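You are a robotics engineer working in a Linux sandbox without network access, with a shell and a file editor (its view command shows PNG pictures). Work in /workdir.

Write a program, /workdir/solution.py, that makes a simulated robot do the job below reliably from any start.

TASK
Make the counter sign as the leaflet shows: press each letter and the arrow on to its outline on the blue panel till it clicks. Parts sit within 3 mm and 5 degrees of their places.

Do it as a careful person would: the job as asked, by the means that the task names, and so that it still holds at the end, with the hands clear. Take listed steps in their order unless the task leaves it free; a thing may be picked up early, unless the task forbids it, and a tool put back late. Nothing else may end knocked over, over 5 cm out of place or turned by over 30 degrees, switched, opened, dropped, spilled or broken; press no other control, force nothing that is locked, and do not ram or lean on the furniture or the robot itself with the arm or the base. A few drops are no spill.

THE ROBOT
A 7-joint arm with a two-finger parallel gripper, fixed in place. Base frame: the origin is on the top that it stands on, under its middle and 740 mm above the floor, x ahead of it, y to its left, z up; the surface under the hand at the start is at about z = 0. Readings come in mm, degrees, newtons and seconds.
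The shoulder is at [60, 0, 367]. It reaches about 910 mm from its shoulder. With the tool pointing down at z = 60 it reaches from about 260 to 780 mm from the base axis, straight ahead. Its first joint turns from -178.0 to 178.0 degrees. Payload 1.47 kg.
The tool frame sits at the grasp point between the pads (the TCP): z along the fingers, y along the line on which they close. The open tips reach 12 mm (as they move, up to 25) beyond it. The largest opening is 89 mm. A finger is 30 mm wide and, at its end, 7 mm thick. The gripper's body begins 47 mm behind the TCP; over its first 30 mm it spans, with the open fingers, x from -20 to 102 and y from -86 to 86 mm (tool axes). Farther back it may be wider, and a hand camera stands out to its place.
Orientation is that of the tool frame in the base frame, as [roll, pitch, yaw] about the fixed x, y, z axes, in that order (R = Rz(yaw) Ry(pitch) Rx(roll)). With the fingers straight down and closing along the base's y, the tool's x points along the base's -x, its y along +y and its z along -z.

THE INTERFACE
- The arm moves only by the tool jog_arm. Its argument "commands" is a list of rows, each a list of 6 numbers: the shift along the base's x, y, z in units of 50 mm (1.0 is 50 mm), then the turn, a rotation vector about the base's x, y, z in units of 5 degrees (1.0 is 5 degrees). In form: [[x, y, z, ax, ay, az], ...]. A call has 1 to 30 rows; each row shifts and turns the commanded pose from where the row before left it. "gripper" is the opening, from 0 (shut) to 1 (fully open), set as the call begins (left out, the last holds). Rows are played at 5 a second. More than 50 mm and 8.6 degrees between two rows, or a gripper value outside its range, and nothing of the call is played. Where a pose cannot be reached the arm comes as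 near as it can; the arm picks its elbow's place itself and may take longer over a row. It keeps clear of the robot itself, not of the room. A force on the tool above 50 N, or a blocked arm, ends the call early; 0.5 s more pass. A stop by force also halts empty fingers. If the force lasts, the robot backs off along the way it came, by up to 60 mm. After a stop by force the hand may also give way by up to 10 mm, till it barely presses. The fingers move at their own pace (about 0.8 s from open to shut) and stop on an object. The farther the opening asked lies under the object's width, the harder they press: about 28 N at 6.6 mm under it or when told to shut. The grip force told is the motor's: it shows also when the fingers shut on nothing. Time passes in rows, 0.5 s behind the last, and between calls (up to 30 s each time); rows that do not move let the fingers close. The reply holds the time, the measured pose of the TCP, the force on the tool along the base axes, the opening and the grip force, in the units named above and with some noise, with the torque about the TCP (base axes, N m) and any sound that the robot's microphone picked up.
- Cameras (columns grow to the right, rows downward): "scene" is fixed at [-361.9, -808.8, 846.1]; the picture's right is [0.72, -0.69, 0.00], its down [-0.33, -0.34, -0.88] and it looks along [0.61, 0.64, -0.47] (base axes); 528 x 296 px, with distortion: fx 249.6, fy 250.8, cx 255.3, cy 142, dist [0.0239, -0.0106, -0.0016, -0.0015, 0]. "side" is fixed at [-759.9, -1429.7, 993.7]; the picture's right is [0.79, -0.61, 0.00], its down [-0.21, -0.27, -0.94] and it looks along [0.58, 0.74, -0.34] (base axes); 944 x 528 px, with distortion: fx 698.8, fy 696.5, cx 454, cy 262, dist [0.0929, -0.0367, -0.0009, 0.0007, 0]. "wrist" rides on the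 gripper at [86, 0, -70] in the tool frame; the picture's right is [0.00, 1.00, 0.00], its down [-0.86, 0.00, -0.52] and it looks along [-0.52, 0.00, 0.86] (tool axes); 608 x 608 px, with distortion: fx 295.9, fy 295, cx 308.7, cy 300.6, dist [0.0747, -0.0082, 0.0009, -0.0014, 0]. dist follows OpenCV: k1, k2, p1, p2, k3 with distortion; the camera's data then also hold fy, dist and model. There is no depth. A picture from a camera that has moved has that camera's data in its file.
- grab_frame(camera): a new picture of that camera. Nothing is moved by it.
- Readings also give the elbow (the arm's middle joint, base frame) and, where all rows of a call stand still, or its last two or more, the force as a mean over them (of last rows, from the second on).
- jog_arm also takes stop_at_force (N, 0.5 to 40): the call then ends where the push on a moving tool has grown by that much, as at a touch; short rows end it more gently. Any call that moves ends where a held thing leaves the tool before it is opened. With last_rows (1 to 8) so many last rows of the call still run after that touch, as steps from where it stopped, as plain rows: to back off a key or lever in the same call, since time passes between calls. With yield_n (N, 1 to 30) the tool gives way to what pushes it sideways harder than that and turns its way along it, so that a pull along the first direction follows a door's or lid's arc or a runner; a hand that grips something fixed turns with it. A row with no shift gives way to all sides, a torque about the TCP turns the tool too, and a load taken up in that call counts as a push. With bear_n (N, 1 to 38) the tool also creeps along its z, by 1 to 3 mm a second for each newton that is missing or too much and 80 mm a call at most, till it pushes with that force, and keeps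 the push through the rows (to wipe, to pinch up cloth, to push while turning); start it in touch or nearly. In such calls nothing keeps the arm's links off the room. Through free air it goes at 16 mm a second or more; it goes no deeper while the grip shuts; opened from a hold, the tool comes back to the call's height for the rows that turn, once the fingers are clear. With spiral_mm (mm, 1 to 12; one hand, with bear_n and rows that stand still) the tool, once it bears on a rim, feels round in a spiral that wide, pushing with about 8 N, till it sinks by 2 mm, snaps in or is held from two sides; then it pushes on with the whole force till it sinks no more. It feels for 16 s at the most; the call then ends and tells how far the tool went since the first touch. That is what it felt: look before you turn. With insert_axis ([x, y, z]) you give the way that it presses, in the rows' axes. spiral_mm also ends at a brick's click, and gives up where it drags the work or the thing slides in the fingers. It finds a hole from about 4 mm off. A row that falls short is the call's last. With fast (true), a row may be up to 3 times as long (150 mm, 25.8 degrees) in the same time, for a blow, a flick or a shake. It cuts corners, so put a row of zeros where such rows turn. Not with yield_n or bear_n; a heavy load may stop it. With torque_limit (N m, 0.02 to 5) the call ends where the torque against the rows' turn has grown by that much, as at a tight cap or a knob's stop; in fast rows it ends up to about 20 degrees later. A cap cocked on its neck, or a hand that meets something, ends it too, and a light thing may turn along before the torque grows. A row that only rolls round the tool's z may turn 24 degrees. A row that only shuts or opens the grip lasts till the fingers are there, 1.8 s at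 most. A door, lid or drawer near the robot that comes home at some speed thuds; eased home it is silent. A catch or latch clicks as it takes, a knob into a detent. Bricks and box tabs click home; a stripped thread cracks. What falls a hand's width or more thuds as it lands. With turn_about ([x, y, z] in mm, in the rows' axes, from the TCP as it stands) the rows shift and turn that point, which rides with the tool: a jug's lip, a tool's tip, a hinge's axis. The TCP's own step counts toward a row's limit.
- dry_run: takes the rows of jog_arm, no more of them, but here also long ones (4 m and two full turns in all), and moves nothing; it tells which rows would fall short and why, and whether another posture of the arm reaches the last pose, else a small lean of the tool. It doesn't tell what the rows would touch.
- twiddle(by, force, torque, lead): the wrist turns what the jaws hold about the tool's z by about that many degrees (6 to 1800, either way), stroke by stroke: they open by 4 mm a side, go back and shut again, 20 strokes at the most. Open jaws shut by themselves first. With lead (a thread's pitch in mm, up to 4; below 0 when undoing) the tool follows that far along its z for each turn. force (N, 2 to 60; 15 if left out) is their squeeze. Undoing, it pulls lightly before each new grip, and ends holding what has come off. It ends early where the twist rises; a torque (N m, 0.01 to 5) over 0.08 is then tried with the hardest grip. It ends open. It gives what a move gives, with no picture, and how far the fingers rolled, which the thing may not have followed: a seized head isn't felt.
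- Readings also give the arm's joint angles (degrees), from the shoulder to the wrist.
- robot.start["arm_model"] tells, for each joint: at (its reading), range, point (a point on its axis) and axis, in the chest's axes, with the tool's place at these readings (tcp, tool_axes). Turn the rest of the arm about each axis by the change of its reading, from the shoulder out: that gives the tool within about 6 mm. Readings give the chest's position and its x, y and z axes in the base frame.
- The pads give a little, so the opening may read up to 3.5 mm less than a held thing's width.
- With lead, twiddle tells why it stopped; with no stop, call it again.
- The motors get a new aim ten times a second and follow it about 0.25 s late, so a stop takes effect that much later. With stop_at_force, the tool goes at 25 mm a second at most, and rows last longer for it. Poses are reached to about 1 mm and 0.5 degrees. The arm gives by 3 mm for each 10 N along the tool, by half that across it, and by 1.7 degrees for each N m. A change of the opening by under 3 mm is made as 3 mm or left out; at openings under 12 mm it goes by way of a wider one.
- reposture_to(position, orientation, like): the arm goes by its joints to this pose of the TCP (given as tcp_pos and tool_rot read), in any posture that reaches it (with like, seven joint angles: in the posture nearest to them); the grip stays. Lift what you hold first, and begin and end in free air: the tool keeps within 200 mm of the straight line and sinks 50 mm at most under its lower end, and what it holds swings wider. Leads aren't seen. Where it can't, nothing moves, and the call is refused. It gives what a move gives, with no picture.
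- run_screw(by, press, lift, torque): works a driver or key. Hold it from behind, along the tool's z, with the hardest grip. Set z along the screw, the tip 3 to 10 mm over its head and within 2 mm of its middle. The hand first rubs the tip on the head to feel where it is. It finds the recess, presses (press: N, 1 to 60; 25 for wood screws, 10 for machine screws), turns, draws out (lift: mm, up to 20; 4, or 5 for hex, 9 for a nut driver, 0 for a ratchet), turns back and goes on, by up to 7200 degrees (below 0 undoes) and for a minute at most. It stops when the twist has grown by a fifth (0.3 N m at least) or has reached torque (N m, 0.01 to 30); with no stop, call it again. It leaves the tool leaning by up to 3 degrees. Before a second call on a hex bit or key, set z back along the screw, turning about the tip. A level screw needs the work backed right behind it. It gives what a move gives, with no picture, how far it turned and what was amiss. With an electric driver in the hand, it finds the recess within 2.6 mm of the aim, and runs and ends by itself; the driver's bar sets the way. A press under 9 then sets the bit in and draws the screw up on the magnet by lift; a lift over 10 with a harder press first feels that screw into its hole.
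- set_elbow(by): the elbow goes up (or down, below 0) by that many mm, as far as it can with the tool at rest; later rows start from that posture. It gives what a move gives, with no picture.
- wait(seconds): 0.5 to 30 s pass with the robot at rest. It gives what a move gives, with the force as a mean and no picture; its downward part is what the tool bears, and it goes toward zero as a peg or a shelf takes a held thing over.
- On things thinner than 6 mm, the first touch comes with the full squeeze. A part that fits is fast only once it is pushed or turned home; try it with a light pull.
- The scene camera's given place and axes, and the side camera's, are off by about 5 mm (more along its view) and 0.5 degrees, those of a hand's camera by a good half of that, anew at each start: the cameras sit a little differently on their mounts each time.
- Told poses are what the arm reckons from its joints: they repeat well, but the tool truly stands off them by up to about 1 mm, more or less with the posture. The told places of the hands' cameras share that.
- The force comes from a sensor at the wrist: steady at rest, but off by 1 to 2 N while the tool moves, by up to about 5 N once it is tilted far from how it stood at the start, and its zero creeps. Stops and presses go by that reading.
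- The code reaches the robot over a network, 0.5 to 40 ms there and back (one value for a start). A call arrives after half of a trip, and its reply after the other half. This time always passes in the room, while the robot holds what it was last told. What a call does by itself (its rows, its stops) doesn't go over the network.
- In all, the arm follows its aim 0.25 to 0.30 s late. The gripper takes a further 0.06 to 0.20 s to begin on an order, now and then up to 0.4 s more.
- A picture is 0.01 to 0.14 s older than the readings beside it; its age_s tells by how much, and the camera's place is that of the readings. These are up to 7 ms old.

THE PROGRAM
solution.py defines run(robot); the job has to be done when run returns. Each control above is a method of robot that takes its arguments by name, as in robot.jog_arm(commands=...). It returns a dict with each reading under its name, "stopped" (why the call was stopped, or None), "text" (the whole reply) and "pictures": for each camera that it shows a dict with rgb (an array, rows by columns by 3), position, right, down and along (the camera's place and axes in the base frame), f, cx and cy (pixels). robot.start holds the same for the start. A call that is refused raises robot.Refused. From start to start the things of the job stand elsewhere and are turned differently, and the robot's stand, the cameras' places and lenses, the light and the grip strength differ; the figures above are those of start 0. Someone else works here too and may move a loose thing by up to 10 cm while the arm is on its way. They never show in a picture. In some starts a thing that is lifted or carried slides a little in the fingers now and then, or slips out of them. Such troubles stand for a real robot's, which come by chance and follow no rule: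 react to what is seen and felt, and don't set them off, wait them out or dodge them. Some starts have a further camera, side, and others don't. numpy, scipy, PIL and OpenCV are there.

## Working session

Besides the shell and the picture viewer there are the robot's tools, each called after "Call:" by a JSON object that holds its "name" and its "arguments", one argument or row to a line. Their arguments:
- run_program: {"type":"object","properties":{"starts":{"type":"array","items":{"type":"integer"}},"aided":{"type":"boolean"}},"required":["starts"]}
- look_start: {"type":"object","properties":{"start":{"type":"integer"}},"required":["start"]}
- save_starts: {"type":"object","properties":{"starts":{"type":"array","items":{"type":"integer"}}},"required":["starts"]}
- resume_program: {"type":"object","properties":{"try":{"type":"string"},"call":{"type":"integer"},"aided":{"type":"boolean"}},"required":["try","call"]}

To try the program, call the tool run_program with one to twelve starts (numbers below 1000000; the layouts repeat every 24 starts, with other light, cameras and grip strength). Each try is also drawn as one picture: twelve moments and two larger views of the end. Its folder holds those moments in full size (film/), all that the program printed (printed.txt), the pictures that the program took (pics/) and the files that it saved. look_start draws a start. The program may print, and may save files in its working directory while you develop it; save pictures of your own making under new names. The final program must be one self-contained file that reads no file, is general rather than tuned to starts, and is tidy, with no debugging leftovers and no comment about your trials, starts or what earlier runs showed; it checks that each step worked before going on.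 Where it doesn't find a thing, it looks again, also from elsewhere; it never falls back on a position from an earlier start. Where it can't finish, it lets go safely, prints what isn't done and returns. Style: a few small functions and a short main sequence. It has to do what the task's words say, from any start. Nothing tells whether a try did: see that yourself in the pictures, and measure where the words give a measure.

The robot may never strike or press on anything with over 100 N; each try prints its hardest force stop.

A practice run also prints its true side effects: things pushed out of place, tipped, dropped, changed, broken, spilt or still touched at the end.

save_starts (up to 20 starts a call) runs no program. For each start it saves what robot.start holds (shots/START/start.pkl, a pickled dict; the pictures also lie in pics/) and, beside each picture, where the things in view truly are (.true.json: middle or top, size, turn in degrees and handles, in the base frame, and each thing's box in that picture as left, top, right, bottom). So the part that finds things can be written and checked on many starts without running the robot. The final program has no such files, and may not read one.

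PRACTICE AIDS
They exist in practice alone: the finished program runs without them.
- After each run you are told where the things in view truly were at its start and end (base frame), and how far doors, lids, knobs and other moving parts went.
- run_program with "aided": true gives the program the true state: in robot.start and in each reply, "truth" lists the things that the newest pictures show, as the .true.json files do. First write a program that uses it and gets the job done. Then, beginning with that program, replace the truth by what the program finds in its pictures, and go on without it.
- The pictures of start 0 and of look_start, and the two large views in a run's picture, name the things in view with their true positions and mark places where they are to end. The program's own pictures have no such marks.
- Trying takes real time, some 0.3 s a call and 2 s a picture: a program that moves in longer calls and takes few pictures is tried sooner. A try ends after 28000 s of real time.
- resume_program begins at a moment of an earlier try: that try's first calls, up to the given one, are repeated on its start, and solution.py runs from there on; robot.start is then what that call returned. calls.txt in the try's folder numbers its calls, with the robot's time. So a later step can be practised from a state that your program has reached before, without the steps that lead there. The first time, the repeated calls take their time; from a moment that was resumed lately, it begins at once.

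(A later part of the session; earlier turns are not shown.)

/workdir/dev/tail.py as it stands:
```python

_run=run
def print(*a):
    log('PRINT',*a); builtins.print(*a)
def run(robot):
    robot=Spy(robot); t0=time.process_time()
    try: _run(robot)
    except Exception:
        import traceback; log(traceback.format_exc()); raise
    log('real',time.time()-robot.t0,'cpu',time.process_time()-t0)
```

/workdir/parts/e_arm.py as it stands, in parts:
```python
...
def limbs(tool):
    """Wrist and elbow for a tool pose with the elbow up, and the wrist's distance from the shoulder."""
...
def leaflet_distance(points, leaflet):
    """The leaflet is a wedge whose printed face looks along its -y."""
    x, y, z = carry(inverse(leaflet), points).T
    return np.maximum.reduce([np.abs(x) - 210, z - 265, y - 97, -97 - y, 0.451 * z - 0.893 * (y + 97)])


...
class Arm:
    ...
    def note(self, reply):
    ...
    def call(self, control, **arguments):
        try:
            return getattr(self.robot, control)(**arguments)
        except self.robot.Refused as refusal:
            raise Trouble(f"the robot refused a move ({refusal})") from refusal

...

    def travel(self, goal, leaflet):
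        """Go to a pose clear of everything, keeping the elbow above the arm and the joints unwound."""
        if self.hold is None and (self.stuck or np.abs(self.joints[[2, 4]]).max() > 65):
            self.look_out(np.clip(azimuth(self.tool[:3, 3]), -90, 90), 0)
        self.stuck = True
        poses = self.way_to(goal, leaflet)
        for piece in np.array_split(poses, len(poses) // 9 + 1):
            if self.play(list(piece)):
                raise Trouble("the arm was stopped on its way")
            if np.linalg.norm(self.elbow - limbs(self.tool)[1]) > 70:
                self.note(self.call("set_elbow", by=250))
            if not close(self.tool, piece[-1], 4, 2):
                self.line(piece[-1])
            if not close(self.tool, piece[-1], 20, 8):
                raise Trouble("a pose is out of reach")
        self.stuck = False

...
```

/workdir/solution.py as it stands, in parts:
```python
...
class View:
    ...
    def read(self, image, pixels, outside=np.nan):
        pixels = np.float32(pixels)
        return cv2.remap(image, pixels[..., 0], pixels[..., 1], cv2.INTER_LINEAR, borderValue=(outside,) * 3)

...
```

```bash
cd /workdir && cat parts/g_job.py; sed -n 520,545p solution.py
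```

```text
# ---------------------------------------------------------------- the bench and what lies on it

SURVEYS = [(24, (72, 24, -24, -72)), (10, (-96, -48, 0, 48, 96))]       # lean, and azimuths
ALL_ROLLS = range(-150, 151, 25)
RIM = np.array([(0, 0, 0), (30, 0, 0), (-30, 0, 0), (0, 30, 0), (0, -30, 0)])
NEAR = 330.0                # the camera sees a part well from within this distance


class Bench:
    """What is known of the things on the table, kept up to date by looking."""

    def __init__(self, arm):
        self.arm, self.panel, self.leaflet, self.bare = arm, None, None, None
        self.loose, self.done = [], 0
        self.viewed = []        # the last poses that pictures were taken from
        self.source = SHOULDER  # where the last part was first taken from

    def survey(self):
        """Look round from high above for the panel and the leaflet; calibrate the camera; note the loose parts."""
        arm, views, fits = self.arm, [], []
        for lean, azimuths in SURVEYS:
            for way in sorted(azimuths, reverse=azimuth(arm.tool[:3, 3]) > 0):
                arm.look_out(way, lean)
                views.append(arm.look())
                fits.append(search_panel(views[-1], self.done))
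            self.panel, match = max(fits, key=lambda fit: fit[1])
            self.leaflet, score = search_leaflet(views, self.panel)
            if match > LIKELY and score > 2.1:
                break
        else:
            raise Trouble("the panel or the leaflet is not to be seen")
        surveyed = self.panel
        self.calibrate()
        for view in views:
            view.eye = view.told @ arm.mount
            self.scan(view, 650)
        self.bare, self.leaflet = bare_table(views), search_leaflet(views, surveyed)[0]

    def calibrate(self):
        """Find how the camera sits on its mount from views of the panel at three rolls."""
        sights = []
        for rolls in 3 * [range(-130, -69, 15), range(-30, 31, 15), range(70, 131, 15)]:
            view = self.see_panel(rolls)
            sights = [*sights[-2:], (view, fit_panel(view, self.done, self.panel, (10, 10, 10, 2, 2, 5))[0])]
            if len(sights) == 3:
                mount, panel, miss = solve_mount(sights)
                log('mount', untwist(mount), miss)
                if miss < 4:
                    self.arm.mount, self.panel = mount, panel
                    return
        raise Trouble("the views of the panel do not agree")

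    def view(self, point, distance=240, rolls=ALL_ROLLS):
        """A picture of a point from a handy side not used lately, or None if the camera can't get there."""
        arm = self.arm
        for far in (distance, distance + 80, distance + 160):
            options = [(tool, cost + turning(arm.tool, tool) + 2 * sum(close(tool, old, 70, 40) for old in self.viewed))
                       for tool, cost in viewpoints(point, far, rolls, self.leaflet)]
            if options:
                if arm.hold is None and arm.width < OPEN - 5:
                    arm.grip(OPEN)
                self.viewed.append(cheapest(options, "no view"))
                arm.travel(self.viewed[-1], self.leaflet)
                return arm.look()
        return None

    def track_panel(self, view):
        """Update the panel's place from a picture; False if the picture does not show it there."""
        place, match = fit_panel(view, self.done, self.panel)
        log('panel', untwist(place), match)
        if match > LIKELY:
            self.panel = levelled(place, place[2, 3])
        return match > LIKELY

    def see_panel(self, rolls=ALL_ROLLS):
        """A picture of the whole panel, wherever it has been moved."""
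        for distance, sides in ((260, rolls), (360, rolls), (360, ALL_ROLLS), (360, ALL_ROLLS)):
            view = self.view(self.panel[:3, 3], distance, sides)
            if view is not None:
                self.panel = max((self.panel, LIKELY), search_panel(view, self.done), key=lambda fit: fit[1])[0]
                if self.track_panel(view):
                    return view
        raise Trouble("the panel is not to be seen")

    def scan(self, view, reach, wanted=None):
        """Renew the loose parts within reach of the camera that a picture shows."""
        def distance(point):
            return np.linalg.norm(point - view.eye[:3, 3])

        def plain(point):
            return distance(point) < reach and in_sight(view, point + RIM, self.leaflet).all()

        def taken(point):
            parts = [part.place for part in self.loose] + [self.panel @ seat(step) for step in range(self.done)]
            return any(np.linalg.norm((place[:3, 3] - point)[:2]) < 33 for place in parts)

        shown = [part for part in self.loose if plain(part.place[:3, 3])]
        self.loose = [part for part in self.loose if part not in shown]
        looks = [(part.place[:3, 3], kin(part.name), [part]) for part in shown]
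        for point, names, known in looks + [(*spot, []) for spot in spots(view, self.panel, self.leaflet)]:
            if distance(point) < reach and not taken(point):
                part = name_part(view, point, names, known, wanted if plain(point) else None)
                enough = FAINT if slant(part.place) > 70 else LIKELY       # a part on its edge shows little
                part.near = distance(point) < NEAR and plain(part.place[:3, 3]) and part.match > enough
                log('  scan', part.name, untwist(part.place), round(tilt(part.place)), round(part.match, 2), part.near, len(known))
                if part.match > (enough if known else FAINT) and not taken(part.place[:3, 3]):
                    self.loose.append(part)

    def inspect(self, point, wanted):
        """Look from close by at the table round a point."""
        view = self.view(np.array([*point[:2], BOARD_TOP + HALF]))
        if view is not None:
            self.scan(view, NEAR, wanted)

    def candidates(self, name):
        """The loose parts of this shape, those near the last place of work first."""
        return sorted((part for part in self.loose if part.name == name),
                      key=lambda part: (part.match < LIKELY, np.linalg.norm(part.place[:3, 3] - self.arm.focus)))

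    def places_to_look(self, name):
        for _ in range(2):
            yield from (part.place[:3, 3] for part in self.candidates(name))
            yield from (self.arm.focus, self.arm.focus, self.panel[:3, 3])
            yield from (part.place[:3, 3] for part in list(self.loose) if not part.near)
            for radius, way in product((250, 420), range(0, 360, 45)):
                yield carry(self.panel @ spin(z=way), [radius, 0, 0])

    def find(self, name):
        """A loose part of this shape, seen from close by."""
        found, places = [part for part in self.candidates(name)[:1] if part.near], self.places_to_look(name)
        while not found:
            point = next(places, None)
            if point is None:
                raise Trouble("it is not to be found")
            self.inspect(point, name)
            found = [part for part in self.candidates(name) if part.near]
        return found[0]

    def seat(self):
        """Where the next part is to sit."""
        return self.panel @ seat(self.done)

    def effort(self, tool, width, spared=None):
        """The cost of coming down to a pose among all that is surely on the bench, but for one part."""
        others = [part for part in self.loose if part is not spared and (part.near or part.match > SURE)]
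        return effort(tool, width, others + seated_parts(self.panel, self.done), self.panel, self.leaflet)

    def free_points(self):
        """Points on the bare table where a part can be laid down and comfortably picked up again, near ones first."""
        points = CHART_POINTS[::8, ::8][ndimage.distance_transform_edt(self.bare > 0.5)[::8, ::8] * CELL > 70]
        radii = np.linalg.norm((points - SHOULDER)[:, :2], axis=1)
        beside = box_distance(carry(inverse(self.panel), points), (*-PANEL_HALF, -50), (*PANEL_HALF, 50))
        points = points[(radii > 300) & (radii < 620) & (beside > 70) & (leaflet_distance(points, self.leaflet) > 150)]
        for part in self.loose:
            points = points[np.linalg.norm(points - part.place[:3, 3], axis=1) > 90]
        return sorted(points, key=lambda point: np.linalg.norm(point - self.arm.tool[:3, 3]))


# ---------------------------------------------------------------- the work

SET_GAPE = 7.0              # how much the fingers open to let go
HIGH_HOVER, LOW_HOVER = CARRY - PANEL_TOP, STUD + 4
STANDING = 80.0             # a height that clears a part on its edge
LOW_PUSH = 26.0             # a height that meets a part on its edge and clears one that lies
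GIVE = np.array([0.15, 0.15, 0.3, 1.7, 1.7, 0])     # of the arm, in mm a newton and degrees a newton metre


def seatings(bench, hold, width, spared=None):
    """A hold on the next part with the cost of seating it so; an H is the same half turned, which gives two."""
    holds = [hold, spin(z=180) @ hold] if STEPS[bench.done][0] == "H" else [hold]
    return [(hold, bench.effort(bench.seat() @ hold, width + SET_GAPE, spared)) for hold in holds]


def choose_pinch(bench, part, tried):
    """The best pinch for taking a part: one that can also seat it or, if its back is up, turn it over."""
    def cost(pinch):
        taking = bench.effort(part.place @ pinch.tool, pinch.width + GAPE, part)
        if taking == np.inf:
            return taking
        if tilt(part.place) > 90:
            onward = min([35, *(cost + (tilt(place @ pinch.tool @ FLIP) / 25) ** 2
                                for place, cost in tippings(part.name, pinch.tool, pinch.width))])
        else:
            onward = min(7, *(cost + 0.5 * pinch.cost for _, cost in seatings(bench, pinch.tool, pinch.width, part)))
        repeats = sum(abs(wrap(pinch.turn - turn)) < 20 for turn in tried)
        return taking + pinch.cost + onward + 2 * repeats + turning(bench.arm.tool, part.place @ pinch.tool)

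    return cheapest(((pinch, cost(pinch)) for pinch in holds_for(part)), "there is no way to take hold of it")


def crest(part):
    """How high a part that stands on its edge is, over its middle."""
    rim = carry(part.place, along_loops(SHAPES[part.name][:1], 1, 0)[0])
    return rim[np.linalg.norm((rim - part.place[:3, 3])[:, :2], axis=1) < 12, 2].max()


def topple(bench, part, height):
    """Push a part that stands on its edge over on to its back, with the fingertips at this height."""
    arm, facing = bench.arm, unit(part.place[:3, 2] * (1, 1, 0))
    before, behind = shift(*32 * facing), shift(*-10 * facing)
    tool = cheapest(((tool, cost + bench.effort(before @ tool, 0) + bench.effort(behind @ tool, 0, part)
                      + 10 * abs(tool[:3, 0] @ facing)) for tool, cost in pokes((*part.place[:2, 3], height))),
                    "there is no way to lay it flat")
    bench.loose = [other for other in bench.loose if other is not part]
    arm.rise(STANDING)
    arm.grip(0)
    arm.travel(shift(z=STANDING - height) @ before @ tool, bench.leaflet)
    if not arm.descend(before @ tool, STANDING - height, 4, 4):
        arm.line(behind @ tool, 4, stop_at_force=4)
    arm.line(shift(z=30) @ arm.tool)


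def approach(bench, name, tried):
    """Hover over a part until a picture confirms where it lies; gives the part and the pinch."""
    arm, sightings = bench.arm, 0
    for _ in range(8):
        part = bench.find(name)
        arm.focus = part.place[:3, 3]
        if slant(part.place) > 70:
            topple(bench, part, max(crest(part) - 9, LOW_PUSH))
            raise Trouble("it stood on its edge")
        pinch = choose_pinch(bench, part, tried)
        log('pinch', pinch.turn, slant(pinch.tool), pinch.width, pinch.cost, attitude(part.place @ pinch.tool))
        above = shift(z=HOVER) @ part.place @ pinch.tool
        tried.append(pinch.turn)
        if sightings and close(arm.tool, above, 15, 9):
            return part, pinch
        arm.travel(above, bench.leaflet)
        if sightings > 1:
            return part, pinch
        tried.pop()
        arm.grip(max(pinch.width + GAPE, 62))
        seen = name_part(arm.look(), part.place[:3, 3], kin(name), [part])
        log('hover', seen.name, untwist(seen.place), round(tilt(seen.place)), seen.match, *gap(seen.place, part.place))
        if seen.name == name and seen.match > LIKELY:
            part.place, sightings = seen.place, sightings + 1
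        else:
            part.near, sightings = False, 0
    raise Trouble("it does not stay where it is seen")


def pick(bench, name, tried):
    """Take a part of this shape and lift it; `tried` collects the turns of the pinches used."""
    arm = bench.arm
    part, pinch = approach(bench, name, tried)
    grasp = part.place @ pinch.tool
    if len(tried) == 1:
        bench.source = part.place[:3, 3]
    if not arm.reaches([grasp]):
        raise Trouble("it is out of reach")
    arm.line(shift(z=30) @ grasp, gripper=(pinch.width + GAPE) / OPEN)
    arm.grip(pinch.width + GAPE)
    if arm.descend(grasp, 27, 4, 5):
        arm.line(shift(z=1) @ arm.tool)
    log('grasp off', untwist(inverse(grasp) @ arm.tool))
    if not close(arm.tool, grasp, 7, 5):
        raise Trouble("the fingers met something beside it")
    arm.grip(0)
    log('width', arm.width, pinch.width)
    if abs(arm.width - pinch.width) > 7 or arm.width < 8:
        arm.grip(max(arm.width, pinch.width) + SET_GAPE)
        raise Trouble("the fingers did not close on it")
    arm.hold = inverse(part.place) @ arm.tool
    bench.loose.remove(part)
    arm.rise(CARRY)


def measure_hold(arm, view, name):
    """See how the part sits in the fingers now."""
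    expected = Part(name, arm.tool @ inverse(arm.hold), 1)
    place, match = fit_part(view, name, expected.place, 6)
    if match < SURE:
        part = name_part(view, expected.place[:3, 3], [name], [expected])
        place, match = max((place, match + 0.05), (part.place, part.match), key=lambda fit: fit[1])
    log('held', untwist(inverse(expected.place) @ place), match)
    if match < 0.5:
        raise Trouble("it is not seen in the fingers")
    arm.hold = inverse(place) @ arm.tool


def line_up(bench, name):
    """Bring the held part just over its studs, by pictures that show both."""
    arm, height = bench.arm, HIGH_HOVER
    for _ in range(8):
        arm.hold = cheapest(((hold, cost + turning(arm.tool, bench.seat() @ hold))
                             for hold, cost in seatings(bench, arm.hold, arm.width)), "it cannot be seated as held")
        goal = bench.seat() @ arm.hold
        arm.travel(shift(z=height) @ goal, bench.leaflet)
        view = arm.look()
        measure_hold(arm, view, name)
        if not bench.track_panel(view):
            arm.rise(CARRY)
            bench.see_panel()
        log('lineup', height, *gap(goal, bench.seat() @ arm.hold))
        if height == LOW_HOVER and close(goal, bench.seat() @ arm.hold, 2, 2):
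            return
        height = LOW_HOVER if close(goal, bench.seat() @ arm.hold, 7, 7) else HIGH_HOVER
        if height == HIGH_HOVER:
            arm.rise(CARRY - 2)
    raise Trouble("it could not be lined up with its outline")


def set_on_studs(bench, name):
    """Lower the held part on to its studs, feeling for them if need be, and let go."""
    arm = bench.arm
    line_up(bench, name)
    goal = bench.seat() @ arm.hold
    arm.line(shift(z=LOW_HOVER - 1) @ goal)
    arm.descend(shift(z=-1.5) @ goal, LOW_HOVER, 1.5, 8)
    log('set', untwist(inverse(bench.seat()) @ arm.tool @ inverse(arm.hold)))
    if (arm.tool - goal)[2, 3] > STUD - 2.3:
        arm.play(3 * [arm.tool], bear_n=9, spiral_mm=3, insert_axis=[0, 0, -1])
        log('spiral', untwist(inverse(bench.seat()) @ arm.tool @ inverse(arm.hold)))
    if (arm.tool - goal)[2, 3] > STUD - 2.3:
        raise Trouble("it did not go on to its studs")
    arm.grip(arm.width + SET_GAPE)
    arm.line(shift(z=HOVER) @ arm.tool)


def on_seat(bench, view, step):
    """Whether a picture shows a step's part on its outline, face up."""
    name, place = STEPS[step][0], bench.panel @ seat(step)
    part = solid_part(view, name, *fit_part(view, name, place, 3))
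    x, y, z, *turns = untwist(inverse(place) @ part.place)
    log('offset', step, untwist(inverse(place) @ part.place), part.match)
    return part.match > 0.45 and np.hypot(x, y) < 3 and z < 5 and np.linalg.norm(turns) < 6


def press(bench):
    """Press the middle of the part with the shut fingertips, harder and harder, till it clicks."""
    arm, clicks = bench.arm, bench.arm.clicks
    point = carry(bench.seat(), [0, 0, HALF])
    touch = cheapest(((tool, cost + effort(tool, 0, [], bench.panel, bench.leaflet) + turning(arm.tool, tool))
                      for tool, cost in pokes(point)), "there is no way to press it")
    arm.grip(0)
    arm.travel(shift(z=25) @ touch, bench.leaflet)
    arm.descend(shift(z=-1) @ touch, 22, 3, 5)
    log('touch', untwist(inverse(touch) @ arm.tool), tilt(touch @ FLIP))
    for _ in range(25):
        if arm.clicks > clicks or abs((arm.tool - touch)[2, 3]) > 5:
            break
        # Giving way to side force and torque keeps the push straight and in the middle.
        torque = arm.torque + np.cross(arm.tool[:3, 3] - point, arm.force) / 1000
        step = GIVE * (*arm.force[:2], -np.interp(arm.force[2], [0, 5, 37, 43], [4, 8, 8, 2.5]), *torque)
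        if arm.play([shift(*point) @ twist(step * share) @ shift(*-point) @ arm.tool for share in (0.5, 1)]):
            break
    log('pressed', untwist(inverse(touch) @ arm.tool), arm.force, arm.clicks - clicks)
    arm.line(shift(z=HOVER + 10) @ arm.tool)


def press_home(bench, clicks):
    """See that the part is on its outline, and press it unless more than `clicks` have been heard."""
    for _ in range(3):
        bench.arm.grip(OPEN)
        view = bench.arm.look()
        if not bench.track_panel(view):
            view = bench.see_panel()
        if not on_seat(bench, view, bench.done):
            raise Trouble("it does not sit on its studs")
        if bench.arm.clicks == clicks:
            press(bench)
        if bench.arm.clicks > clicks:
            return
    raise Trouble("it did not click")


def resting_ways(name, hold, width):
    """How a held part may be left on the table, with costs: flat or, if it is held by its back, tipped over."""
    flat = shift(z=HALF + 4)        # leaves room for fingertips that reach beyond the part
    ways = [(flat, 0)] if hold[2, 2] < 0 else [(flat @ FLIP, 40), *tippings(name, hold, width)]
    return [(spin(z=yaw) @ place, cost) for (place, cost), yaw in product(ways, range(0, 360, 20))]


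def lay_down(bench, name):
    """Lay the held part on a free patch of the table, turning it face up if it can."""
    arm, points = bench.arm, bench.free_points()[:90:3]
    tools = ((shift(*point) @ place @ arm.hold, cost)
             for point, (place, cost) in product(points, resting_ways(name, arm.hold, arm.width)))
    goal = cheapest(((tool, cost + bench.effort(tool, arm.width + GAPE) + gap(arm.tool, tool)[0] / 300
                      + turning(arm.tool, tool)) for tool, cost in tools), "there is no room to lay it down")
    log('lay', untwist(goal @ inverse(arm.hold)), tilt(goal @ inverse(arm.hold)), attitude(goal))
    arm.travel(shift(z=CARRY) @ goal, bench.leaflet)
    arm.descend(shift(z=-4) @ goal, CARRY, 4, 4)
    place = arm.tool @ inverse(arm.hold)
    arm.grip(arm.width + GAPE)
    if slant(place) > 60:
        topple(bench, Part(name, place, 1), LOW_PUSH)


def recover(bench, name):
    """After trouble: lay down what the hand holds, lift the hand clear, and see how things lie there."""
    arm = bench.arm
    for tries_left in (3, 2, 1, 0):
        try:
            if arm.hold is not None and tries_left > 1:
                arm.rise(CARRY)
                lay_down(bench, name)
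            elif arm.hold is not None:
                arm.line(shift(z=-lowest(arm.tool, arm.shape())) @ arm.tool, 4, stop_at_force=4)
                arm.grip(arm.width + GAPE)
            arm.rise(CARRY + 20)
            return bench.inspect(arm.focus, name)
        except Trouble as trouble:
            print(f"{name}: {trouble}")


def fit_step(bench, name):
    """Get the next part home, trying again after any trouble."""
    tried, bench.viewed, bench.arm.focus = [], [], bench.source
    for _ in range(12):
        try:
            pick(bench, name, tried)
            clicks = bench.arm.clicks
            set_on_studs(bench, name)
            return press_home(bench, clicks)
        except Trouble as trouble:
            print(f"{name}: {trouble}")
            recover(bench, name)
    raise Trouble(f"{name} could not be fitted")


def check_sign(bench):
    """Draw the hand back and see that every part is on its outline."""
    view = bench.see_panel()
    missing = [name for step, (name, _, _) in enumerate(STEPS) if not on_seat(bench, view, step)]
    if missing:
        raise Trouble(f"{', '.join(missing)} not seen in place")


def run(robot):
    bench = Bench(Arm(robot))
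    try:
        bench.survey()
        for name, _, _ in STEPS:
            fit_step(bench, name)
            bench.done += 1
        check_sign(bench)
        print("The sign is made: all parts have clicked home.")
    except Trouble as trouble:
        left = ", ".join(name for name, _, _ in STEPS[bench.done:])
        print(f"Stopped: {trouble}. Not done: {left or 'the last check'}.")

def solve_mount(sights):
    """The camera's offset on its mount that makes these (view, panel) pairs agree; the panel; the worst miss."""
    first = levelled(sights[0][1], PANEL_TOP)

    def panel(unknown):
        return first @ shift(*unknown[6:8]) @ spin(z=unknown[8])

    def misses(unknown):
        seen = [view.told @ twist(unknown[:6]) @ inverse(view.eye) @ place for view, place in sights]
        offsets = [untwist(inverse(panel(unknown)) @ place) / (0.4, 0.4, 0.4, 0.1, 0.1, 0.1) for place in seen]
        return np.hstack([unknown[:6] / (4, 4, 4, 0.3, 0.3, 0.3), *offsets])

    result = least_squares(misses, np.zeros(9))
    return twist(result.x[:6]), panel(result.x), np.abs(result.fun).max()

# ---------------------------------------------------------------- the arm

SHOULDER = np.array([60.0, 0.0, 367.0])
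MAST = np.array([-100.0, 175.0])
UPPER_ARM, FOREARM, WRIST_OFFSET, HAND_LENGTH = 297.7, 351.2, 76.0, 247.0
WRIST_SWINGS = [spin(z=angle) for angle in (-45, 0, 45)]    # the arm may put its wrist this far round the tool
FLIP = spin(180)            # turns an upright frame into one with the fingers down
OPEN = 88.9
CAMERA = np.array([86.0, 0.0, -70.0])
CARRY, HIGH = 42.0, 380.0   # heights that clear all that lies about, and all that stands
```

```bash
cd /workdir && ls; ls tries 2>/dev/null | tail -20; cat /tmp/f.py; cat /tmp/end.py
```

```text
dev
parts
pics
runs
shots
solution.py
start0
exec(open('/workdir/dev/plan.py').read().split("if __name__")[0])
from scipy.spatial.transform import Rotation as Rot
exec(open('/workdir/dev/kin.py').read())
np.set_printoptions(precision=0)
for q,L,tool in (([15,83,24,53,-14,-3,-18],shift(449,60)@spin(z=-174),([-180,-52.1,39.2],[798.4,393.6,84.6])),([14,90,30,47,-15,-1,-22],shift(449,60)@spin(z=-174),([-175.8,-52.1,35.9],[799.3,392.9,60.5])),([16,98,34,35,-15,3,-26],shift(447,39)@spin(z=-172),([-175.8,-52.1,36],[799.9,393,30.8])),([16,98,34,35,-15,3,-26],shift(449,60)@spin(z=-174),([-175.8,-52.1,36],[799.9,393,30.8])),([-52,87,55,48,-21,39,-47],world(8).leaflet,([-164.5,-40.3,5.3],[789.9,-297.5,94.7]))):
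    t=pose(Rot.from_euler('xyz',tool[0],degrees=True).as_matrix(),tool[1]); pts=fk(q)[2]; w,e,_=limbs(t)
    print('elbow',pts[3],e,'wrist',pts[4],w,'real fore',leaflet_distance(np.linspace(pts[3],pts[4],6),L),'upper',leaflet_distance(np.linspace(pts[0],pts[3],6),L))
    print('    model fore',leaflet_distance(np.linspace(e,w,6),L),'upper',leaflet_distance(np.linspace(SHOULDER,e,6),L),'clear',round(clearance(t,hand_points(50),L)))
import numpy as np
D={
1212:((483,-96,-40),[(435,-4,-40),(484,-45,-40),(533,-86,-40),(583,-127,-40),(384,-66,-40),(433,-107,-39),(483,-148,-40),(532,-188,-40)]),
1213:((459,36,125),[(482,-65,125),(445,-13,125),(408,39,125),(371,92,125),(547,-19,-55),(510,33,125),(473,86,125),(437,138,125)]),
1214:((523,-112,-53),[(497,-11,-53),(535,-62,-54),(574,-113,-53),(612,-165,-54),(433,-59,-53),(471,-110,-53),(510,-162,-53),(548,-212,-53)]),
1215:((540,53,-69),[(543,157,-69),(566,97,-69),(588,37,-69),(611,-23,-69),(468,129,111),(491,69,-69),(514,8,-69),(536,-51,-69)]),
1216:((506,-138,-42),[(462,-44,-42),(510,-87,-42),(557,-130,-43),(605,-174,-42),(408,-103,-42),(456,-146,-42),(504,-190,-42),(551,-232,-42)]),
1217:((391,312,-179),[(488,274,-179),(424,273,-179),(360,271,-178),(295,270,-179),(486,354,-179),(422,353,-179),(357,351,-179),(294,350,-179)]),
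1218:((514,0,-153),[(617,9,-153),(560,-20,-152),(504,-50,-153),(446,-80,-153),(580,80,-153),(524,51,-153),(466,21,-153),(410,-8,-152)]),
1219:((502,-64,135),[(542,-160,135),(496,-115,135),(451,-69,136),(406,-24,135),(598,-103,-45),(553,-58,135),(507,-12,135),(463,32,135)]),
1220:((537,-99,135),[(577,-195,135),(531,-150,136),(486,-105,136),(440,-59,135),(633,-139,135),(588,-93,135),(542,-48,135),(497,-3,135)]),
1221:((458,-80,133),[(493,-178,133),(450,-131,133),(407,-84,133),(363,-36,132),(552,-124,133),(509,-77,133),(465,-29,133),(422,18,133)]),
1222:((249,322,7),[(149,350,7),(212,357,7),(276,365,7),(340,373,8),(159,270,-173),(222,278,8),(287,286,7),(349,294,7)]),
1223:((310,-400,90),[(270,-496,90),(270,-432,91),(270,-368,90),(270,-304,90),(350,-496,90),(350,-432,90),(350,-367,90),(350,-304,90)]),
}
S=[(-96,40),(-32,40),(32,40),(96.5,40),(-96,-40),(-32,-40),(33,-40),(96,-40)]
for k,((x,y,a),ps) in D.items():
    c,s=np.cos(np.radians(a)),np.sin(np.radians(a))
    e=[np.hypot(x+c*u-s*v-p[0],y+s*u+c*v-p[1]) for (u,v),p in zip(S,ps)]
    t=[abs((p[2]-a+90)%180-90) if i==4 else abs((p[2]-a+180)%360-180) for i,p in enumerate(ps)]
    print(k,round(max(e),1),max(t))
```

```bash
cd /workdir && ls runs | tail -20; ls runs/032*; grep -n -E "leant|blocked" runs/032*/calls.txt | head; head -c 1500 runs/032*/calls.txt; cat dev/kin.py; cat dev/build.sh
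```

```text
029_start1238
029_start1240
029_start1243
029_start1244
029_start1245
029_start1247
030_start2401
030_start2403
030_start2404
030_start2406
030_start2408
030_start2410
030_start2412
030_start2414
030_start2417
030_start2419
030_start2420
030_start2423
031_start2417
032_start2417
calls.txt
film
film.png
log.txt
pics
printed.txt
shots.pkl
solution.py
1 1.0 s jog_arm
2 4.2 s reposture_to
3 4.2 s grab_frame
4 6.4 s reposture_to
5 6.4 s grab_frame
6 8.6 s reposture_to
7 8.6 s grab_frame
8 11.5 s reposture_to
9 11.5 s grab_frame
10 13.9 s dry_run
11 16.7 s jog_arm
12 18.8 s jog_arm
13 21.0 s jog_arm
14 23.1 s jog_arm
15 24.1 s set_elbow
16 24.1 s grab_frame
17 24.6 s dry_run
18 26.8 s jog_arm
19 27.8 s set_elbow
20 27.8 s grab_frame
21 28.4 s dry_run
22 30.4 s jog_arm
23 31.4 s set_elbow
24 33.2 s jog_arm
25 33.2 s grab_frame
26 53.6 s dry_run
27 55.6 s jog_arm
28 55.6 s grab_frame
29 58.5 s dry_run
30 60.3 s jog_arm
31 61.5 s jog_arm
32 61.5 s grab_frame
33 62.2 s dry_run
34 63.2 s jog_arm
35 63.9 s jog_arm
36 66.1 s jog_arm
37 67.3 s jog_arm
38 68.4 s jog_arm
39 68.5 s dry_run
40 70.8 s jog_arm
41 72.4 s jog_arm
42 72.4 s grab_frame
43 72.5 s dry_run
44 74.0 s jog_arm
45 74.0 s grab_frame
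46 74.9 s jog_arm
47 77.2 s jog_arm
48 78.2 s jog_arm
49 79.3 s jog_arm
50 80.7 s jog_arm
51 80.7 s grab_frame
52 82.8 s jog_arm
53 82.8 s dry_run
54 83.6 s jog_arm
55 86.1 s jog_arm
56 87.1 s jog_arm
57 88.0 s jog_arm
58 89.0 s jog_arm
59 90.0 s jog_arm
60 90.9 s jog_arm
61 92.3 s jog_arm
62 93.6 s dry_run
63 95.2 s jog_arm
64 96.8 s jog_arm
65 96.8 s grab_frame
66 97.3 s dry_run
67 98.2 s jog_arm
68 99.0 s jog_arm
69 101.2 s jog_arm
70 102.9 s jog_arm
71 104.0 s jog_arm
72 104.0 s dry_run
73 106.0 s jog_arm
74 107.0 s set_elbow
75 108.9 s jog_arm
76 110.1 s set_elbow
77 111.9 s jog_arm
78 111.9 s grab_frame
79 112.0 s dry_run
80 112.8 s from scipy.optimize import least_squares
PT=np.array([[60,0,367],[60,0,367],[60,0,660],[112.5,0,660],[35,0,1002.5],[35,0,1002.5],[-41,0,1099.5]],float)
AX=np.array([[0,0,1],[0,1,0],[0,0,1],[0,1,0],[0,0,1],[0,1,0],[0,0,1]],float)
TCP0=np.array([-41,0,1249.3]); R0=np.diag([-1.,-1,1])
LO=np.array([-175,-116,-175,-3,-175,-95,-175.]); HI=np.array([175,118,175,181,175,178,175.])
def fk(q):
    R=np.eye(3); t=np.zeros(3); pts=[]
    for p,a,x in zip(PT,AX,np.radians(q)):
        pts.append(R@p+t); r=Rot.from_rotvec(a*x).as_matrix()
        t=t+R@(p-r@p); R=R@r
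    return R@TCP0+t,R@R0,np.array(pts)
def ik(p,R,q0=None):
    az=np.degrees(np.arctan2(p[1],p[0]-60)); yaw=np.degrees(np.arctan2(R[1,0],R[0,0]))
    q0=np.array([az,20,0,110,0,50,np.clip((az-yaw+180)%360-180,-170,170)]) if q0 is None else np.array(q0,float)
    def f(q):
        pp,RR,_=fk(q); return np.r_[pp-p,200*Rot.from_matrix(RR@R.T).as_rotvec(),0.002*(q-q0)*[1,1,10,1,1,1,1]]
    s=least_squares(f,q0,bounds=(LO,HI)); return s.x,np.linalg.norm(s.fun[:6])
def repost(a,p,R,q0=None):
    q,e=ik(np.array(p,float),R,q0)
    try:
        a.take(a.robot.reposture_to(position=list(map(float,p)),orientation=list(Rot.from_matrix(R).as_euler('xyz',degrees=True)),like=list(q)))
        print('repost',p,q,round(e,2),'->',a.say())
    except a.robot.Refused as ex: print('refused',p,q,e,ex)
cd /workdir; cat parts/*.py dev/hook.py dev/tail.py > solution.py; python3 -m pyflakes solution.py 2>/dev/null; python3 -c "import ast;ast.parse(open('solution.py').read())"
```

```bash
cd /workdir && cat dev/hook.py dev/tail.py | head -80; cut -c1-230 runs/032*/log.txt | head -70
```

```text
import pickle, time, os, builtins
np.set_printoptions(suppress=True,precision=2,linewidth=220)
_log=open('log.txt','w')
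def log(*a):
    builtins.print(*a,file=_log); _log.flush()
class Spy:
    """development only: logs calls and keeps pictures with the truth"""
    def __init__(s,robot): s._r=robot; s.start=robot.start; s.Refused=robot.Refused; s.last=robot.start; s.n=0; s.f=open('shots.pkl','wb'); s.t0=time.time(); s.truth={}; s.keep(robot.start)
    def keep(s,r):
        if r.get('truth'): s.now=r['truth']
    def __getattr__(s,name):
        fn=getattr(s._r,name)
        def call(**k):
            s.n+=1
            try: r=fn(**k)
            except s.Refused as e:
                log(f'  [{s.n}] {name} REFUSED {e}'); raise
            s.keep(r)
            if name=='grab_frame':
                pickle.dump(dict(n=s.n,pic=r['pictures'][k['camera']],truth=r.get('truth'),reply={a:b for a,b in s.last.items() if a not in('pictures','truth')}),s.f); s.f.flush()
                log(f'  [{s.n}] grab')
            elif name=='dry_run': log(f'  [{s.n}] dry {r["text"][:200]}')
            else:
                s.last=r; o={a:(len(b) if a=='commands' else np.round(b,2).tolist()) for a,b in k.items() if a not in('like','orientation','position')}
                extra=[l for l in r['text'].split('\n') if not l.startswith(('t:','tcp_pos','tool_rot','force:','moment','gripper_','joint','elbow','chest'))]
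                log(f"  [{s.n}] {name[:4]} {o} t={r['t']} p={r['tcp_pos']} r={r['tool_rot']} F={r['force']} M={r['moment']} w={r['gripper_width']}/{r['gripper_force']} q={[round(x) for x in r['joint angles']]} {' | '.join(extra)}")
            return r
        return call

_run=run
def print(*a):
    log('PRINT',*a); builtins.print(*a)
def run(robot):
    robot=Spy(robot); t0=time.process_time()
    try: _run(robot)
    except Exception:
        import traceback; log(traceback.format_exc()); raise
    log('real',time.time()-robot.t0,'cpu',time.process_time()-t0)
  [1] jog_ {'commands': 8} t=311.2 p=[647.3, 319.0, 218.2] r=[155.1, 4.4, 127.3] F=[-0.6, -0.4, 0.1] M=[0.06, -0.07, 0.01] w=88.7/0.0 q=[14, 32, 16, 103, -20, 22, -86] 
  [2] jog_ {'commands': 5} t=312.8 p=[646.9, 319.4, 380.0] r=[155.3, 4.3, 127.3] F=[-0.5, -0.5, 0.0] M=[0.06, -0.06, 0.02] w=88.7/0.1 q=[10, 21, 22, 92, -12, 44, -92] 
  [3] repo {} t=315.4 p=[201.7, 437.2, 379.8] r=[179.9, -24.0, 71.9] F=[-0.5, -0.4, 0.0] M=[0.06, -0.08, -0.02] w=88.7/0.0 q=[70, -20, 2, 137, 1, 39, 0] 
  [4] grab
  [5] repo {} t=318.6 p=[479.9, 187.6, 379.8] r=[179.9, -24.1, 24.0] F=[-0.4, -0.5, 0.2] M=[0.05, -0.04, 0.02] w=88.7/0.0 q=[24, -20, 1, 137, 0, 39, 0] 
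  [6] grab
  [7] repo {} t=321.6 p=[480.5, -186.1, 379.4] r=[-179.9, -23.9, -24.0] F=[-0.1, -0.5, 0.5] M=[0.08, 0.01, 0.03] w=88.7/0.1 q=[-23, -20, -1, 137, 0, 39, 0] 
  [8] grab
  [9] repo {} t=323.8 p=[202.3, -436.6, 380.1] r=[-180.0, -24.1, -72.0] F=[-0.3, -0.8, 1.0] M=[0.16, -0.01, 0.04] w=88.7/0.1 q=[-72, -20, 0, 137, 0, 39, 0] 
  [10] grab
  [11] dry every row is in reach
  [12] jog_ {'commands': 7} t=328.4 p=[413.0, -292.5, 363.0] r=[-174.0, -16.2, -60.0] F=[-0.3, -0.7, 0.4] M=[0.12, -0.02, 0.03] w=88.7/0.1 q=[-55, -16, 14, 133, 6, 46, 15] 
  [13] jog_ {'commands': 7} t=331.1 p=[512.8, -63.7, 346.6] r=[-173.4, -8.3, -47.3] F=[-0.3, -0.5, 0.4] M=[0.07, -0.03, 0.02] w=88.7/0.1 q=[-43, -13, 33, 128, 9, 52, 32] 
  [14] jog_ {'commands': 7} t=333.1 p=[476.1, 190.4, 329.7] r=[-176.6, -2.0, -34.3] F=[-0.4, -0.4, 0.2] M=[0.06, -0.06, 0.01] w=88.7/0.1 q=[-30, -9, 53, 123, 8, 58, 52] 
  [15] jog_ {'commands': 7} t=335.0 p=[394.7, 310.6, 190.8] r=[179.9, 0.0, -26.7] F=[0.1, -0.5, 0.3] M=[0.08, 0.0, 0.01] w=88.7/0.0 q=[-15, 18, 59, 129, -23, 44, 86] 
  [16] set_ {'by': 250} t=336.0 p=[395.7, 309.8, 190.4] r=[-180.0, 0.0, -26.7] F=[-0.2, -0.4, 0.3] M=[0.05, -0.05, -0.01] w=88.7/0.0 q=[-7, 15, 50, 130, -17, 42, 82] out of reach, approached as far as the arm can: row 1
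  [17] grab
panel [ 392.91  310.92   16.56    0.15    0.04 -178.76] 0.908085393962807
  [18] dry every row is in reach
  [19] jog_ {'commands': 8} t=338.9 p=[394.9, 312.5, 191.0] r=[180.0, -0.2, 27.9] F=[-0.3, -0.5, 0.3] M=[0.08, -0.05, 0.0] w=88.7/0.1 q=[-14, 18, 58, 129, -23, 43, 32] 
  [20] set_ {'by': 250} t=339.9 p=[395.2, 312.0, 190.9] r=[180.0, -0.1, 27.9] F=[-0.1, -0.4, 0.2] M=[0.06, -0.03, 0.0] w=88.7/0.0 q=[-7, 15, 50, 130, -17, 42, 28] out of reach, approached as far as the arm can: row 1
  [21] grab
panel [ 393.43  312.44   16.65    0.19    0.23 -178.77] 0.9255739934651726
  [22] dry every row is in reach
  [23] jog_ {'commands': 7} t=342.8 p=[394.2, 313.2, 191.4] r=[179.8, 0.1, 73.9] F=[-0.2, -0.5, 0.2] M=[0.07, -0.02, 0.0] w=88.7/0.0 q=[-13, 18, 57, 129, -22, 44, -15] 
  [24] set_ {'by': 250} t=343.8 p=[393.7, 313.2, 191.4] r=[179.8, 0.1, 73.8] F=[-0.4, -0.7, 0.5] M=[0.11, -0.06, 0.01] w=88.7/0.1 q=[-2, 14, 46, 130, -15, 42, -20] out of reach, approached as far as the arm can: row 1
  [25] jog_ {'commands': 6} t=345.7 p=[392.6, 315.1, 191.0] r=[180.0, 0.1, 113.3] F=[-0.3, -0.6, 0.2] M=[0.1, -0.05, 0.0] w=88.7/0.0 q=[-8, 16, 52, 129, -18, 43, -56] 
  [26] grab
panel [ 391.1   313.72   16.66   -0.13    0.36 -178.74] 0.9326479600488967
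mount [-0.53 -1.61  4.72 -0.17  0.04  0.02] 1.1803504150983268
  scan R [  93.01  291.32   17.19   -0.09   -0.15 -137.37] 0 0.85 False 0
  scan Y [307.29 377.65  16.44 -10.05 -13.31   2.2 ] 17 0.5 False 0
  scan A [475.57 391.32  17.02   0.12   0.08 -71.12] 0 0.35 False 0
  scan E [171.19 410.25  16.96  10.66  16.05 165.35] 13 0.88 False 0
  scan A [  66.    707.78   17.29   17.15   22.09 -106.42] 24 0.31 False 0
  scan Y [315.25 368.93  16.25  -0.01  -0.01   0.88] 0 0 False 1
  scan E [680.36 269.72  16.57   0.13  -0.03 -79.38] 0 0.92 False 0
  scan H [819.78 410.43  17.26  16.66  -9.63 -51.21] 19 0.88 False 0
  [27] dry every row is in reach
  [28] jog_ {'commands': 5} t=360.9 p=[576.4, 346.1, 173.5] r=[169.1, -6.3, 94.3] F=[-0.3, -0.6, 0.3] M=[0.08, -0.05, 0.02] w=88.7/0.1 q=[5, 37, 33, 102, -32, 36, -39] 
  [29] set_ {'by': 250} t=361.9 p=[576.4, 346.4, 173.7] r=[169.2, -6.3, 94.4] F=[-0.5, -0.5, 0.6] M=[0.06, -0.06, 0.01] w=88.7/0.0 q=[10, 35, 26, 103, -25, 35, -44] out of reach, approached as far as the arm can: row 1
  [30] jog_ {'commands': 5} t=363.4 p=[761.7, 375.2, 158.3] r=[160.7, -15.6, 81.0] F=[-0.2, -0.2, 0.8] M=[0.0, -0.01, 0.01] w=88.7/0.2 q=[18, 66, 18, 54, -24, 38, -40] 
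  [31] grab
  scan H [823.04 413.37   9.02   0.1    0.13 -50.69] 0 0.92 True 1
pinch 90 51.99999999999997 42.0 21.47989705991427 (array([ 10.28, -51.01,   0.  ]), np.float64(11.204138526972155))
  [32] dry every row is in reach
  [33] jog_ {'commands': 8} t=367.3 p=[798.4, 393.6, 84.6] r=[-180.0, -52.1, 39.2] F=[-1.0, -0.7, -0.1] M=[0.05, -0.1, -0.01] w=88.7/0.1 q=[15, 83, 24, 53, -14, -3, -18] 
  [34] jog_ {'commands': 1, 'gripper': 0.7} t=368.5 p=[798.4, 393.7, 84.6] r=[-180.0, -52.1, 39.2] F=[-1.1, -0.6, 0.2] M=[0.02, -0.09, -0.03] w=61.5/0.0 q=[15, 83, 24, 53, -14, -3, -18] mean force: [-1.05, -0.48, 0.14]
  [35] grab
hover H [822.64 413.91   7.97   2.88  -1.35 129.39] 3 0.7937364586696657 1.2426329907960914 179.90412642997555
pinch 270 51.99999999999997 42.0 21.852713697417215 (array([ 12.05, -50.62,   0.  ]), np.float64(10.155689247485142))
  [36] dry every row is in reach
  [37] jog_ {'commands': 2, 'gripper': 0.63} t=370.0 p=[799.3, 392.9, 60.5] r=[-175.8, -52.1, 35.9] F=[-0.9, -0.6, 0.0] M=[0.04, -0.09, -0.01] w=55.7/0.0 q=[14, 90, 30, 47, -15, -1, -22] the forearm leant on something, up to 4 N
  [38] jog_ {'commands': 1, 'gripper': 0.63} t=370.8 p=[798.8, 392.9, 59.6] r=[-175.8, -52.1, 36.0] F=[-1.2, -0.4, 0.0] M=[0.03, -0.11, -0.05] w=55.7/0.0 q=[14, 90, 30, 47, -15, -1, -22] mean force: [-0.96, -0.43, 0.02]
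  [39] jog_ {'commands': 8, 'stop_at_force': 5} t=373.8 p=[799.9, 393.0, 30.8] r=[-175.8, -52.1, 36.0] F=[-0.8, -0.4, 0.0] M=[0.01, -0.07, -0.02] w=55.7/0.2 q=[16, 98, 34, 35, -15, 3, -26] the forearm leant on something, up to 10 
grasp off [ 0.54  0.7   0.39 -0.05  0.19  0.08]
  [40] jog_ {'commands': 1, 'gripper': 0.0} t=375.5 p=[800.0, 393.0, 31.0] r=[-175.9, -52.1, 36.0] F=[-0.9, -0.6, 0.2] M=[0.0, -0.07, -0.02] w=42.3/27.8 q=[16, 98, 34, 35, -15, 3, -26] mean force: [-0.91, -0.51, 0.15]
width 42.3 42.0
  [41] jog_ {'commands': 4} t=376.8 p=[799.8, 393.3, 73.9] r=[-175.9, -52.0, 36.1] F=[-1.0, -0.5, -0.4] M=[0.02, -0.08, -0.03] w=42.3/27.5 q=[13, 87, 29, 50, -14, -1, -21] 
PRINT H: it cannot be seated as held
  [42] jog_ {'commands': 1} t=377.6 p=[800.1, 393.2, 74.5] r=[-175.9, -52.0, 36.0] F=[-1.2, -0.5, -0.2] M=[0.02, -0.1, -0.04] w=42.3/27.7 q=[13, 87, 29, 50, -15, -1, -21] 
lay [ 76. 480.  12.  -0.  -0. -40.] 8.537736462515939e-07 (array([30.82, 42.11, -0.  ]), np.float64(143.83489528048688))
  [43] dry every row is in reach
  [44] jog_ {'commands': 9} t=381.3 p=[635.7, 418.8, 120.2] r=[172.1, -32.4, 79.8] F=[-0.7, -0.4, -0.4] M=[0.05, -0.1, -0.04] w=42.3/27.8 q=[3, 58, 36, 91, -26, 14, -36] 
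  [45] set_ {'by': 250} t=382.7 p=[635.8, 419.0, 120.5] r=[172.0, -32.4, 79.8] F=[-0.7, -0.4, -0.3] M=[0.02, -0.09, -0.04] w=42.3/27.9 q=[16, 52, 22, 92, 15, 12, -65] out of reach, approached as far as the arm can: row 1
  [46] jog_ {'commands': 9} t=385.1 p=[424.0, 451.8, 119.4] r=[-177.6, -21.6, 132.2] F=[-0.3, -0.6, -0.4] M=[0.08, -0.06, -0.04] w=42.3/27.8 q=[18, 44, 31, 100, 1, 43, -91] 
  [47] set_ {'by': 250} t=386.0 p=[424.2, 451.7, 119.3] r=[-177.6, -21.6, 132.1] F=[-0.3, -0.5, -0.2] M=[0.06, -0.06, -0.04] w=42.3/28.0 q=[23, 42, 25, 100, 7, 43, -95] out of reach, approached as far as the arm can: row 1
  [48] jog_ {'commands': 8} t=388.3 p=[235.6, 482.4, 120.1] r=[-169.8, -34.8, -176.1] F=[0.2, -0.5, 0.0] M=[0.07, -0.03, -0.05] w=42.3/27.2 q=[34, 53, 35, 86, -4, 75, -121] 
  [49] set_ {'by': 250} t=389.4 p=[236.3, 482.4, 120.3] r=[-169.8, -34.7, -176.3] F=[0.3, -0.8, 0.2] M=[0.12, -0.03, -0.08] w=42.3/28.0 q=[46, 48, 19, 86, 9, 76, -129] out of reach, approached as far as the arm can: row 1
  [50] jog_ {'commands': 8} t=391.8 p=[94.7, 503.9, 76.7] r=[179.7, -52.3, -129.9] F=[0.4, -0.6, 0.3] M=[0.12, -0.03, -0.09] w=42.3/27.5 q=[62, 74, 28, 54, -2, 102, -147] 
```

```bash
cd /workdir && diff <(cat parts/*.py dev/hook.py dev/tail.py) runs/032*/solution.py
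```

```text
1399,1400d1398
< 
< _run=run
1404,1408c1402,1411
<     robot=Spy(robot); t0=time.process_time()
<     try: _run(robot)
<     except Exception:
<         import traceback; log(traceback.format_exc()); raise
<     log('real',time.time()-robot.t0,'cpu',time.process_time()-t0)
---
>     bench = Bench(Arm(Spy(robot))); bench.done = 4
>     bench.arm.line(shift(-120,-60,60) @ bench.arm.tool)
>     try:
>         bench.survey()
>         for name, _, _ in STEPS[4:5]:
>             fit_step(bench, name)
>             bench.done += 1
>         print("H done")
>     except Trouble as trouble:
>         print("Stopped", trouble)
```

```bash
cd /workdir && cp solution.py dev/old/final_c.py && python3 - <<'E'
p='parts/e_arm.py'
s=open(p).read()
old="""            if np.linalg.norm(self.elbow - limbs(self.tool)[1]) > 70:
                self.note(self.call("set_elbow", by=250))
"""
new="""            self.raise_elbow(leaflet)
"""
assert old in s
s=s.replace(old,new)
old="""    def travel(self, goal, leaflet):
"""
new="""    def raise_elbow(self, leaflet):
        \"\"\"Bring back an elbow that has swung aside, the more strictly the nearer it is to the leaflet.\"\"\"
        for tolerance in (70, 0, 0):
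            spare = leaflet_distance(self.elbow[None], leaflet)[0] - 130
            if np.linalg.norm(self.elbow - limbs(self.tool)[1]) > (20 if spare < 30 else tolerance or np.inf):
                self.note(self.call("set_elbow", by=250))

    def travel(self, goal, leaflet):
"""
s=s.replace(old,new)
open(p,'w').write(s)
E
(cat parts/*.py dev/hook.py; sed -n '1399,$p' runs/032*/solution.py) > solution.py; tail -20 solution.py; python3 -c "import ast;ast.parse(open('solution.py').read())"
```

```text
            elif name=='dry_run': log(f'  [{s.n}] dry {r["text"][:200]}')
            else:
                s.last=r; o={a:(len(b) if a=='commands' else np.round(b,2).tolist()) for a,b in k.items() if a not in('like','orientation','position')}
                extra=[l for l in r['text'].split('\n') if not l.startswith(('t:','tcp_pos','tool_rot','force:','moment','gripper_','joint','elbow','chest'))]
                log(f"  [{s.n}] {name[:4]} {o} t={r['t']} p={r['tcp_pos']} r={r['tool_rot']} F={r['force']} M={r['moment']} w={r['gripper_width']}/{r['gripper_force']} q={[round(x) for x in r['joint angles']]} {' | '.join(extra)}")
            return r
        return call
def print(*a):
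    log('PRINT',*a); builtins.print(*a)
def run(robot):
    bench = Bench(Arm(Spy(robot))); bench.done = 4
    bench.arm.line(shift(-120,-60,60) @ bench.arm.tool)
    try:
        bench.survey()
        for name, _, _ in STEPS[4:5]:
            fit_step(bench, name)
            bench.done += 1
        print("H done")
    except Trouble as trouble:
        print("Stopped", trouble)
```

Call:
{"name": "resume_program", "arguments": {
  "try": "030_start2417",
  "call": 248
}}

```text
start 2417: the program ran to its end; ended at 972 s after 703 calls; force stops 0; side effects: none; picture: runs/033_start2417/film.png
truly, at the start (base frame, mm): blue sign panel middle [391.0, 311.0, 9.0], turned -179.0 degrees; letter p middle [625.0, 389.0, 17.0], turned -110.0 degrees; letter a middle [597.0, 259.0, 17.0], turned 29.0 degrees; letter y middle [169.0, 266.0, 17.0], turned -174.0 degrees; sign arrow middle [35.0, 379.0, 17.0], turned 138.0 degrees; letter h middle [733.0, 399.0, 16.0], turned -64.0 degrees; letter e middle [679.0, 269.0, 17.0], turned -79.0 degrees; letter r middle [92.0, 290.0, 17.0], turned -137.0 degrees; letter e middle [171.0, 409.0, 15.0], turned 168.0 degrees; right letter board middle [125.0, 310.0, 5.0], turned -180.0 degrees; counter sign leaflet middle [449.0, 60.0, 133.0], turned -174.0 degrees
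truly, at the end (base frame, mm): blue sign panel middle [391.0, 311.0, 9.0], turned -179.0 degrees; letter p middle [488.0, 273.0, 20.0], turned -179.0 degrees; letter a middle [424.0, 272.0, 20.0], turned -179.0 degrees; letter y middle [360.0, 271.0, 20.0], turned -179.0 degrees; sign arrow middle [295.0, 269.0, 20.0], turned -179.0 degrees; letter h middle [822.0, 413.0, 8.0], turned -51.0 degrees; letter e middle [679.0, 269.0, 17.0], turned -79.0 degrees; letter r middle [92.0, 290.0, 17.0], turned -137.0 degrees; letter e middle [171.0, 409.0, 15.0], turned 168.0 degrees; right letter board middle [125.0, 310.0, 5.0], turned -180.0 degrees
no way there; nothing moved)
H: the robot refused a move (it found no way there; nothing moved)
H: the robot refused a move (it found no way there; nothing moved)
H: a pose is out of reach
H: the robot refused a move (row 1 steps farther than a row can; nothing moved)
H: a pose is out of reach
H: a pose is out of reach
H: a pose is out of reach
H: a pose is out of reach
H: a pose is out of reach
H: the robot refused a move (row 1 steps farther than a row can; nothing moved)
H: a pose is out of reach
H: a pose is out of reach
H: a pose is out of reach
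H: a pose is out of reach
H: a pose is out of reach
H: the robot refused a move (row 1 steps farther than a row can; nothing moved)
H: a pose is out of reach
H: a pose is out of reach
H: a pose is out of reach
H: the robot refused a move (row 1 steps farther than a row can; nothing moved)
H: a pose is out of reach
H: the robot refused a move (row 1 steps farther than a row can; nothing moved)
H: a pose is out of reach
H: a pose is out of reach
H: a pose is out of reach
H: a pose is out of reach
H: a pose is out of reach
H: the robot refused a move (row 1 steps farther than a row can; nothing moved)
H: a pose is out of reach
H: a pose is out of reach
H: a pose is out of reach
H: the robot refused a move (row 1 steps farther than a row can; nothing moved)
H: the robot refused a move (it found no way there; nothing moved)
H: the robot refused a move (row 1 steps farther than a row can; nothing moved)
H: a pose is out of reach
H: a pose is out of reach
H: a pose is out of reach
H: a pose is out of reach
H: a pose is out of reach
H: the robot refused a move (row 1 steps farther than a row can; nothing moved)
H: a pose is out of reach
H: a pose is out of reach
H: a pose is out of reach
H: the robot refused a move (row 1 steps farther than a row can; nothing moved)
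H: a pose is out of reach
H: the robot refused a move (row 1 steps farther than a row can; nothing moved)
H: a pose is out of reach
H: a pose is out of reach
H: a pose is out of reach
H: the robot refused a move (row 1 steps farther than a row can; nothing moved)
H: a pose is out of reach
H: the robot refused a move (row 1 steps farther than a row can; nothing moved)
H: a pose is out of reach
H: a pose is out of reach
H: a pose is out of reach
H: the robot refused a move (row 1 steps farther than a row can; nothing moved)
H: a pose is out of reach
H: the robot refused a move (row 1 steps farther than a row can; nothing moved)
Stopped H could not be fitted
```

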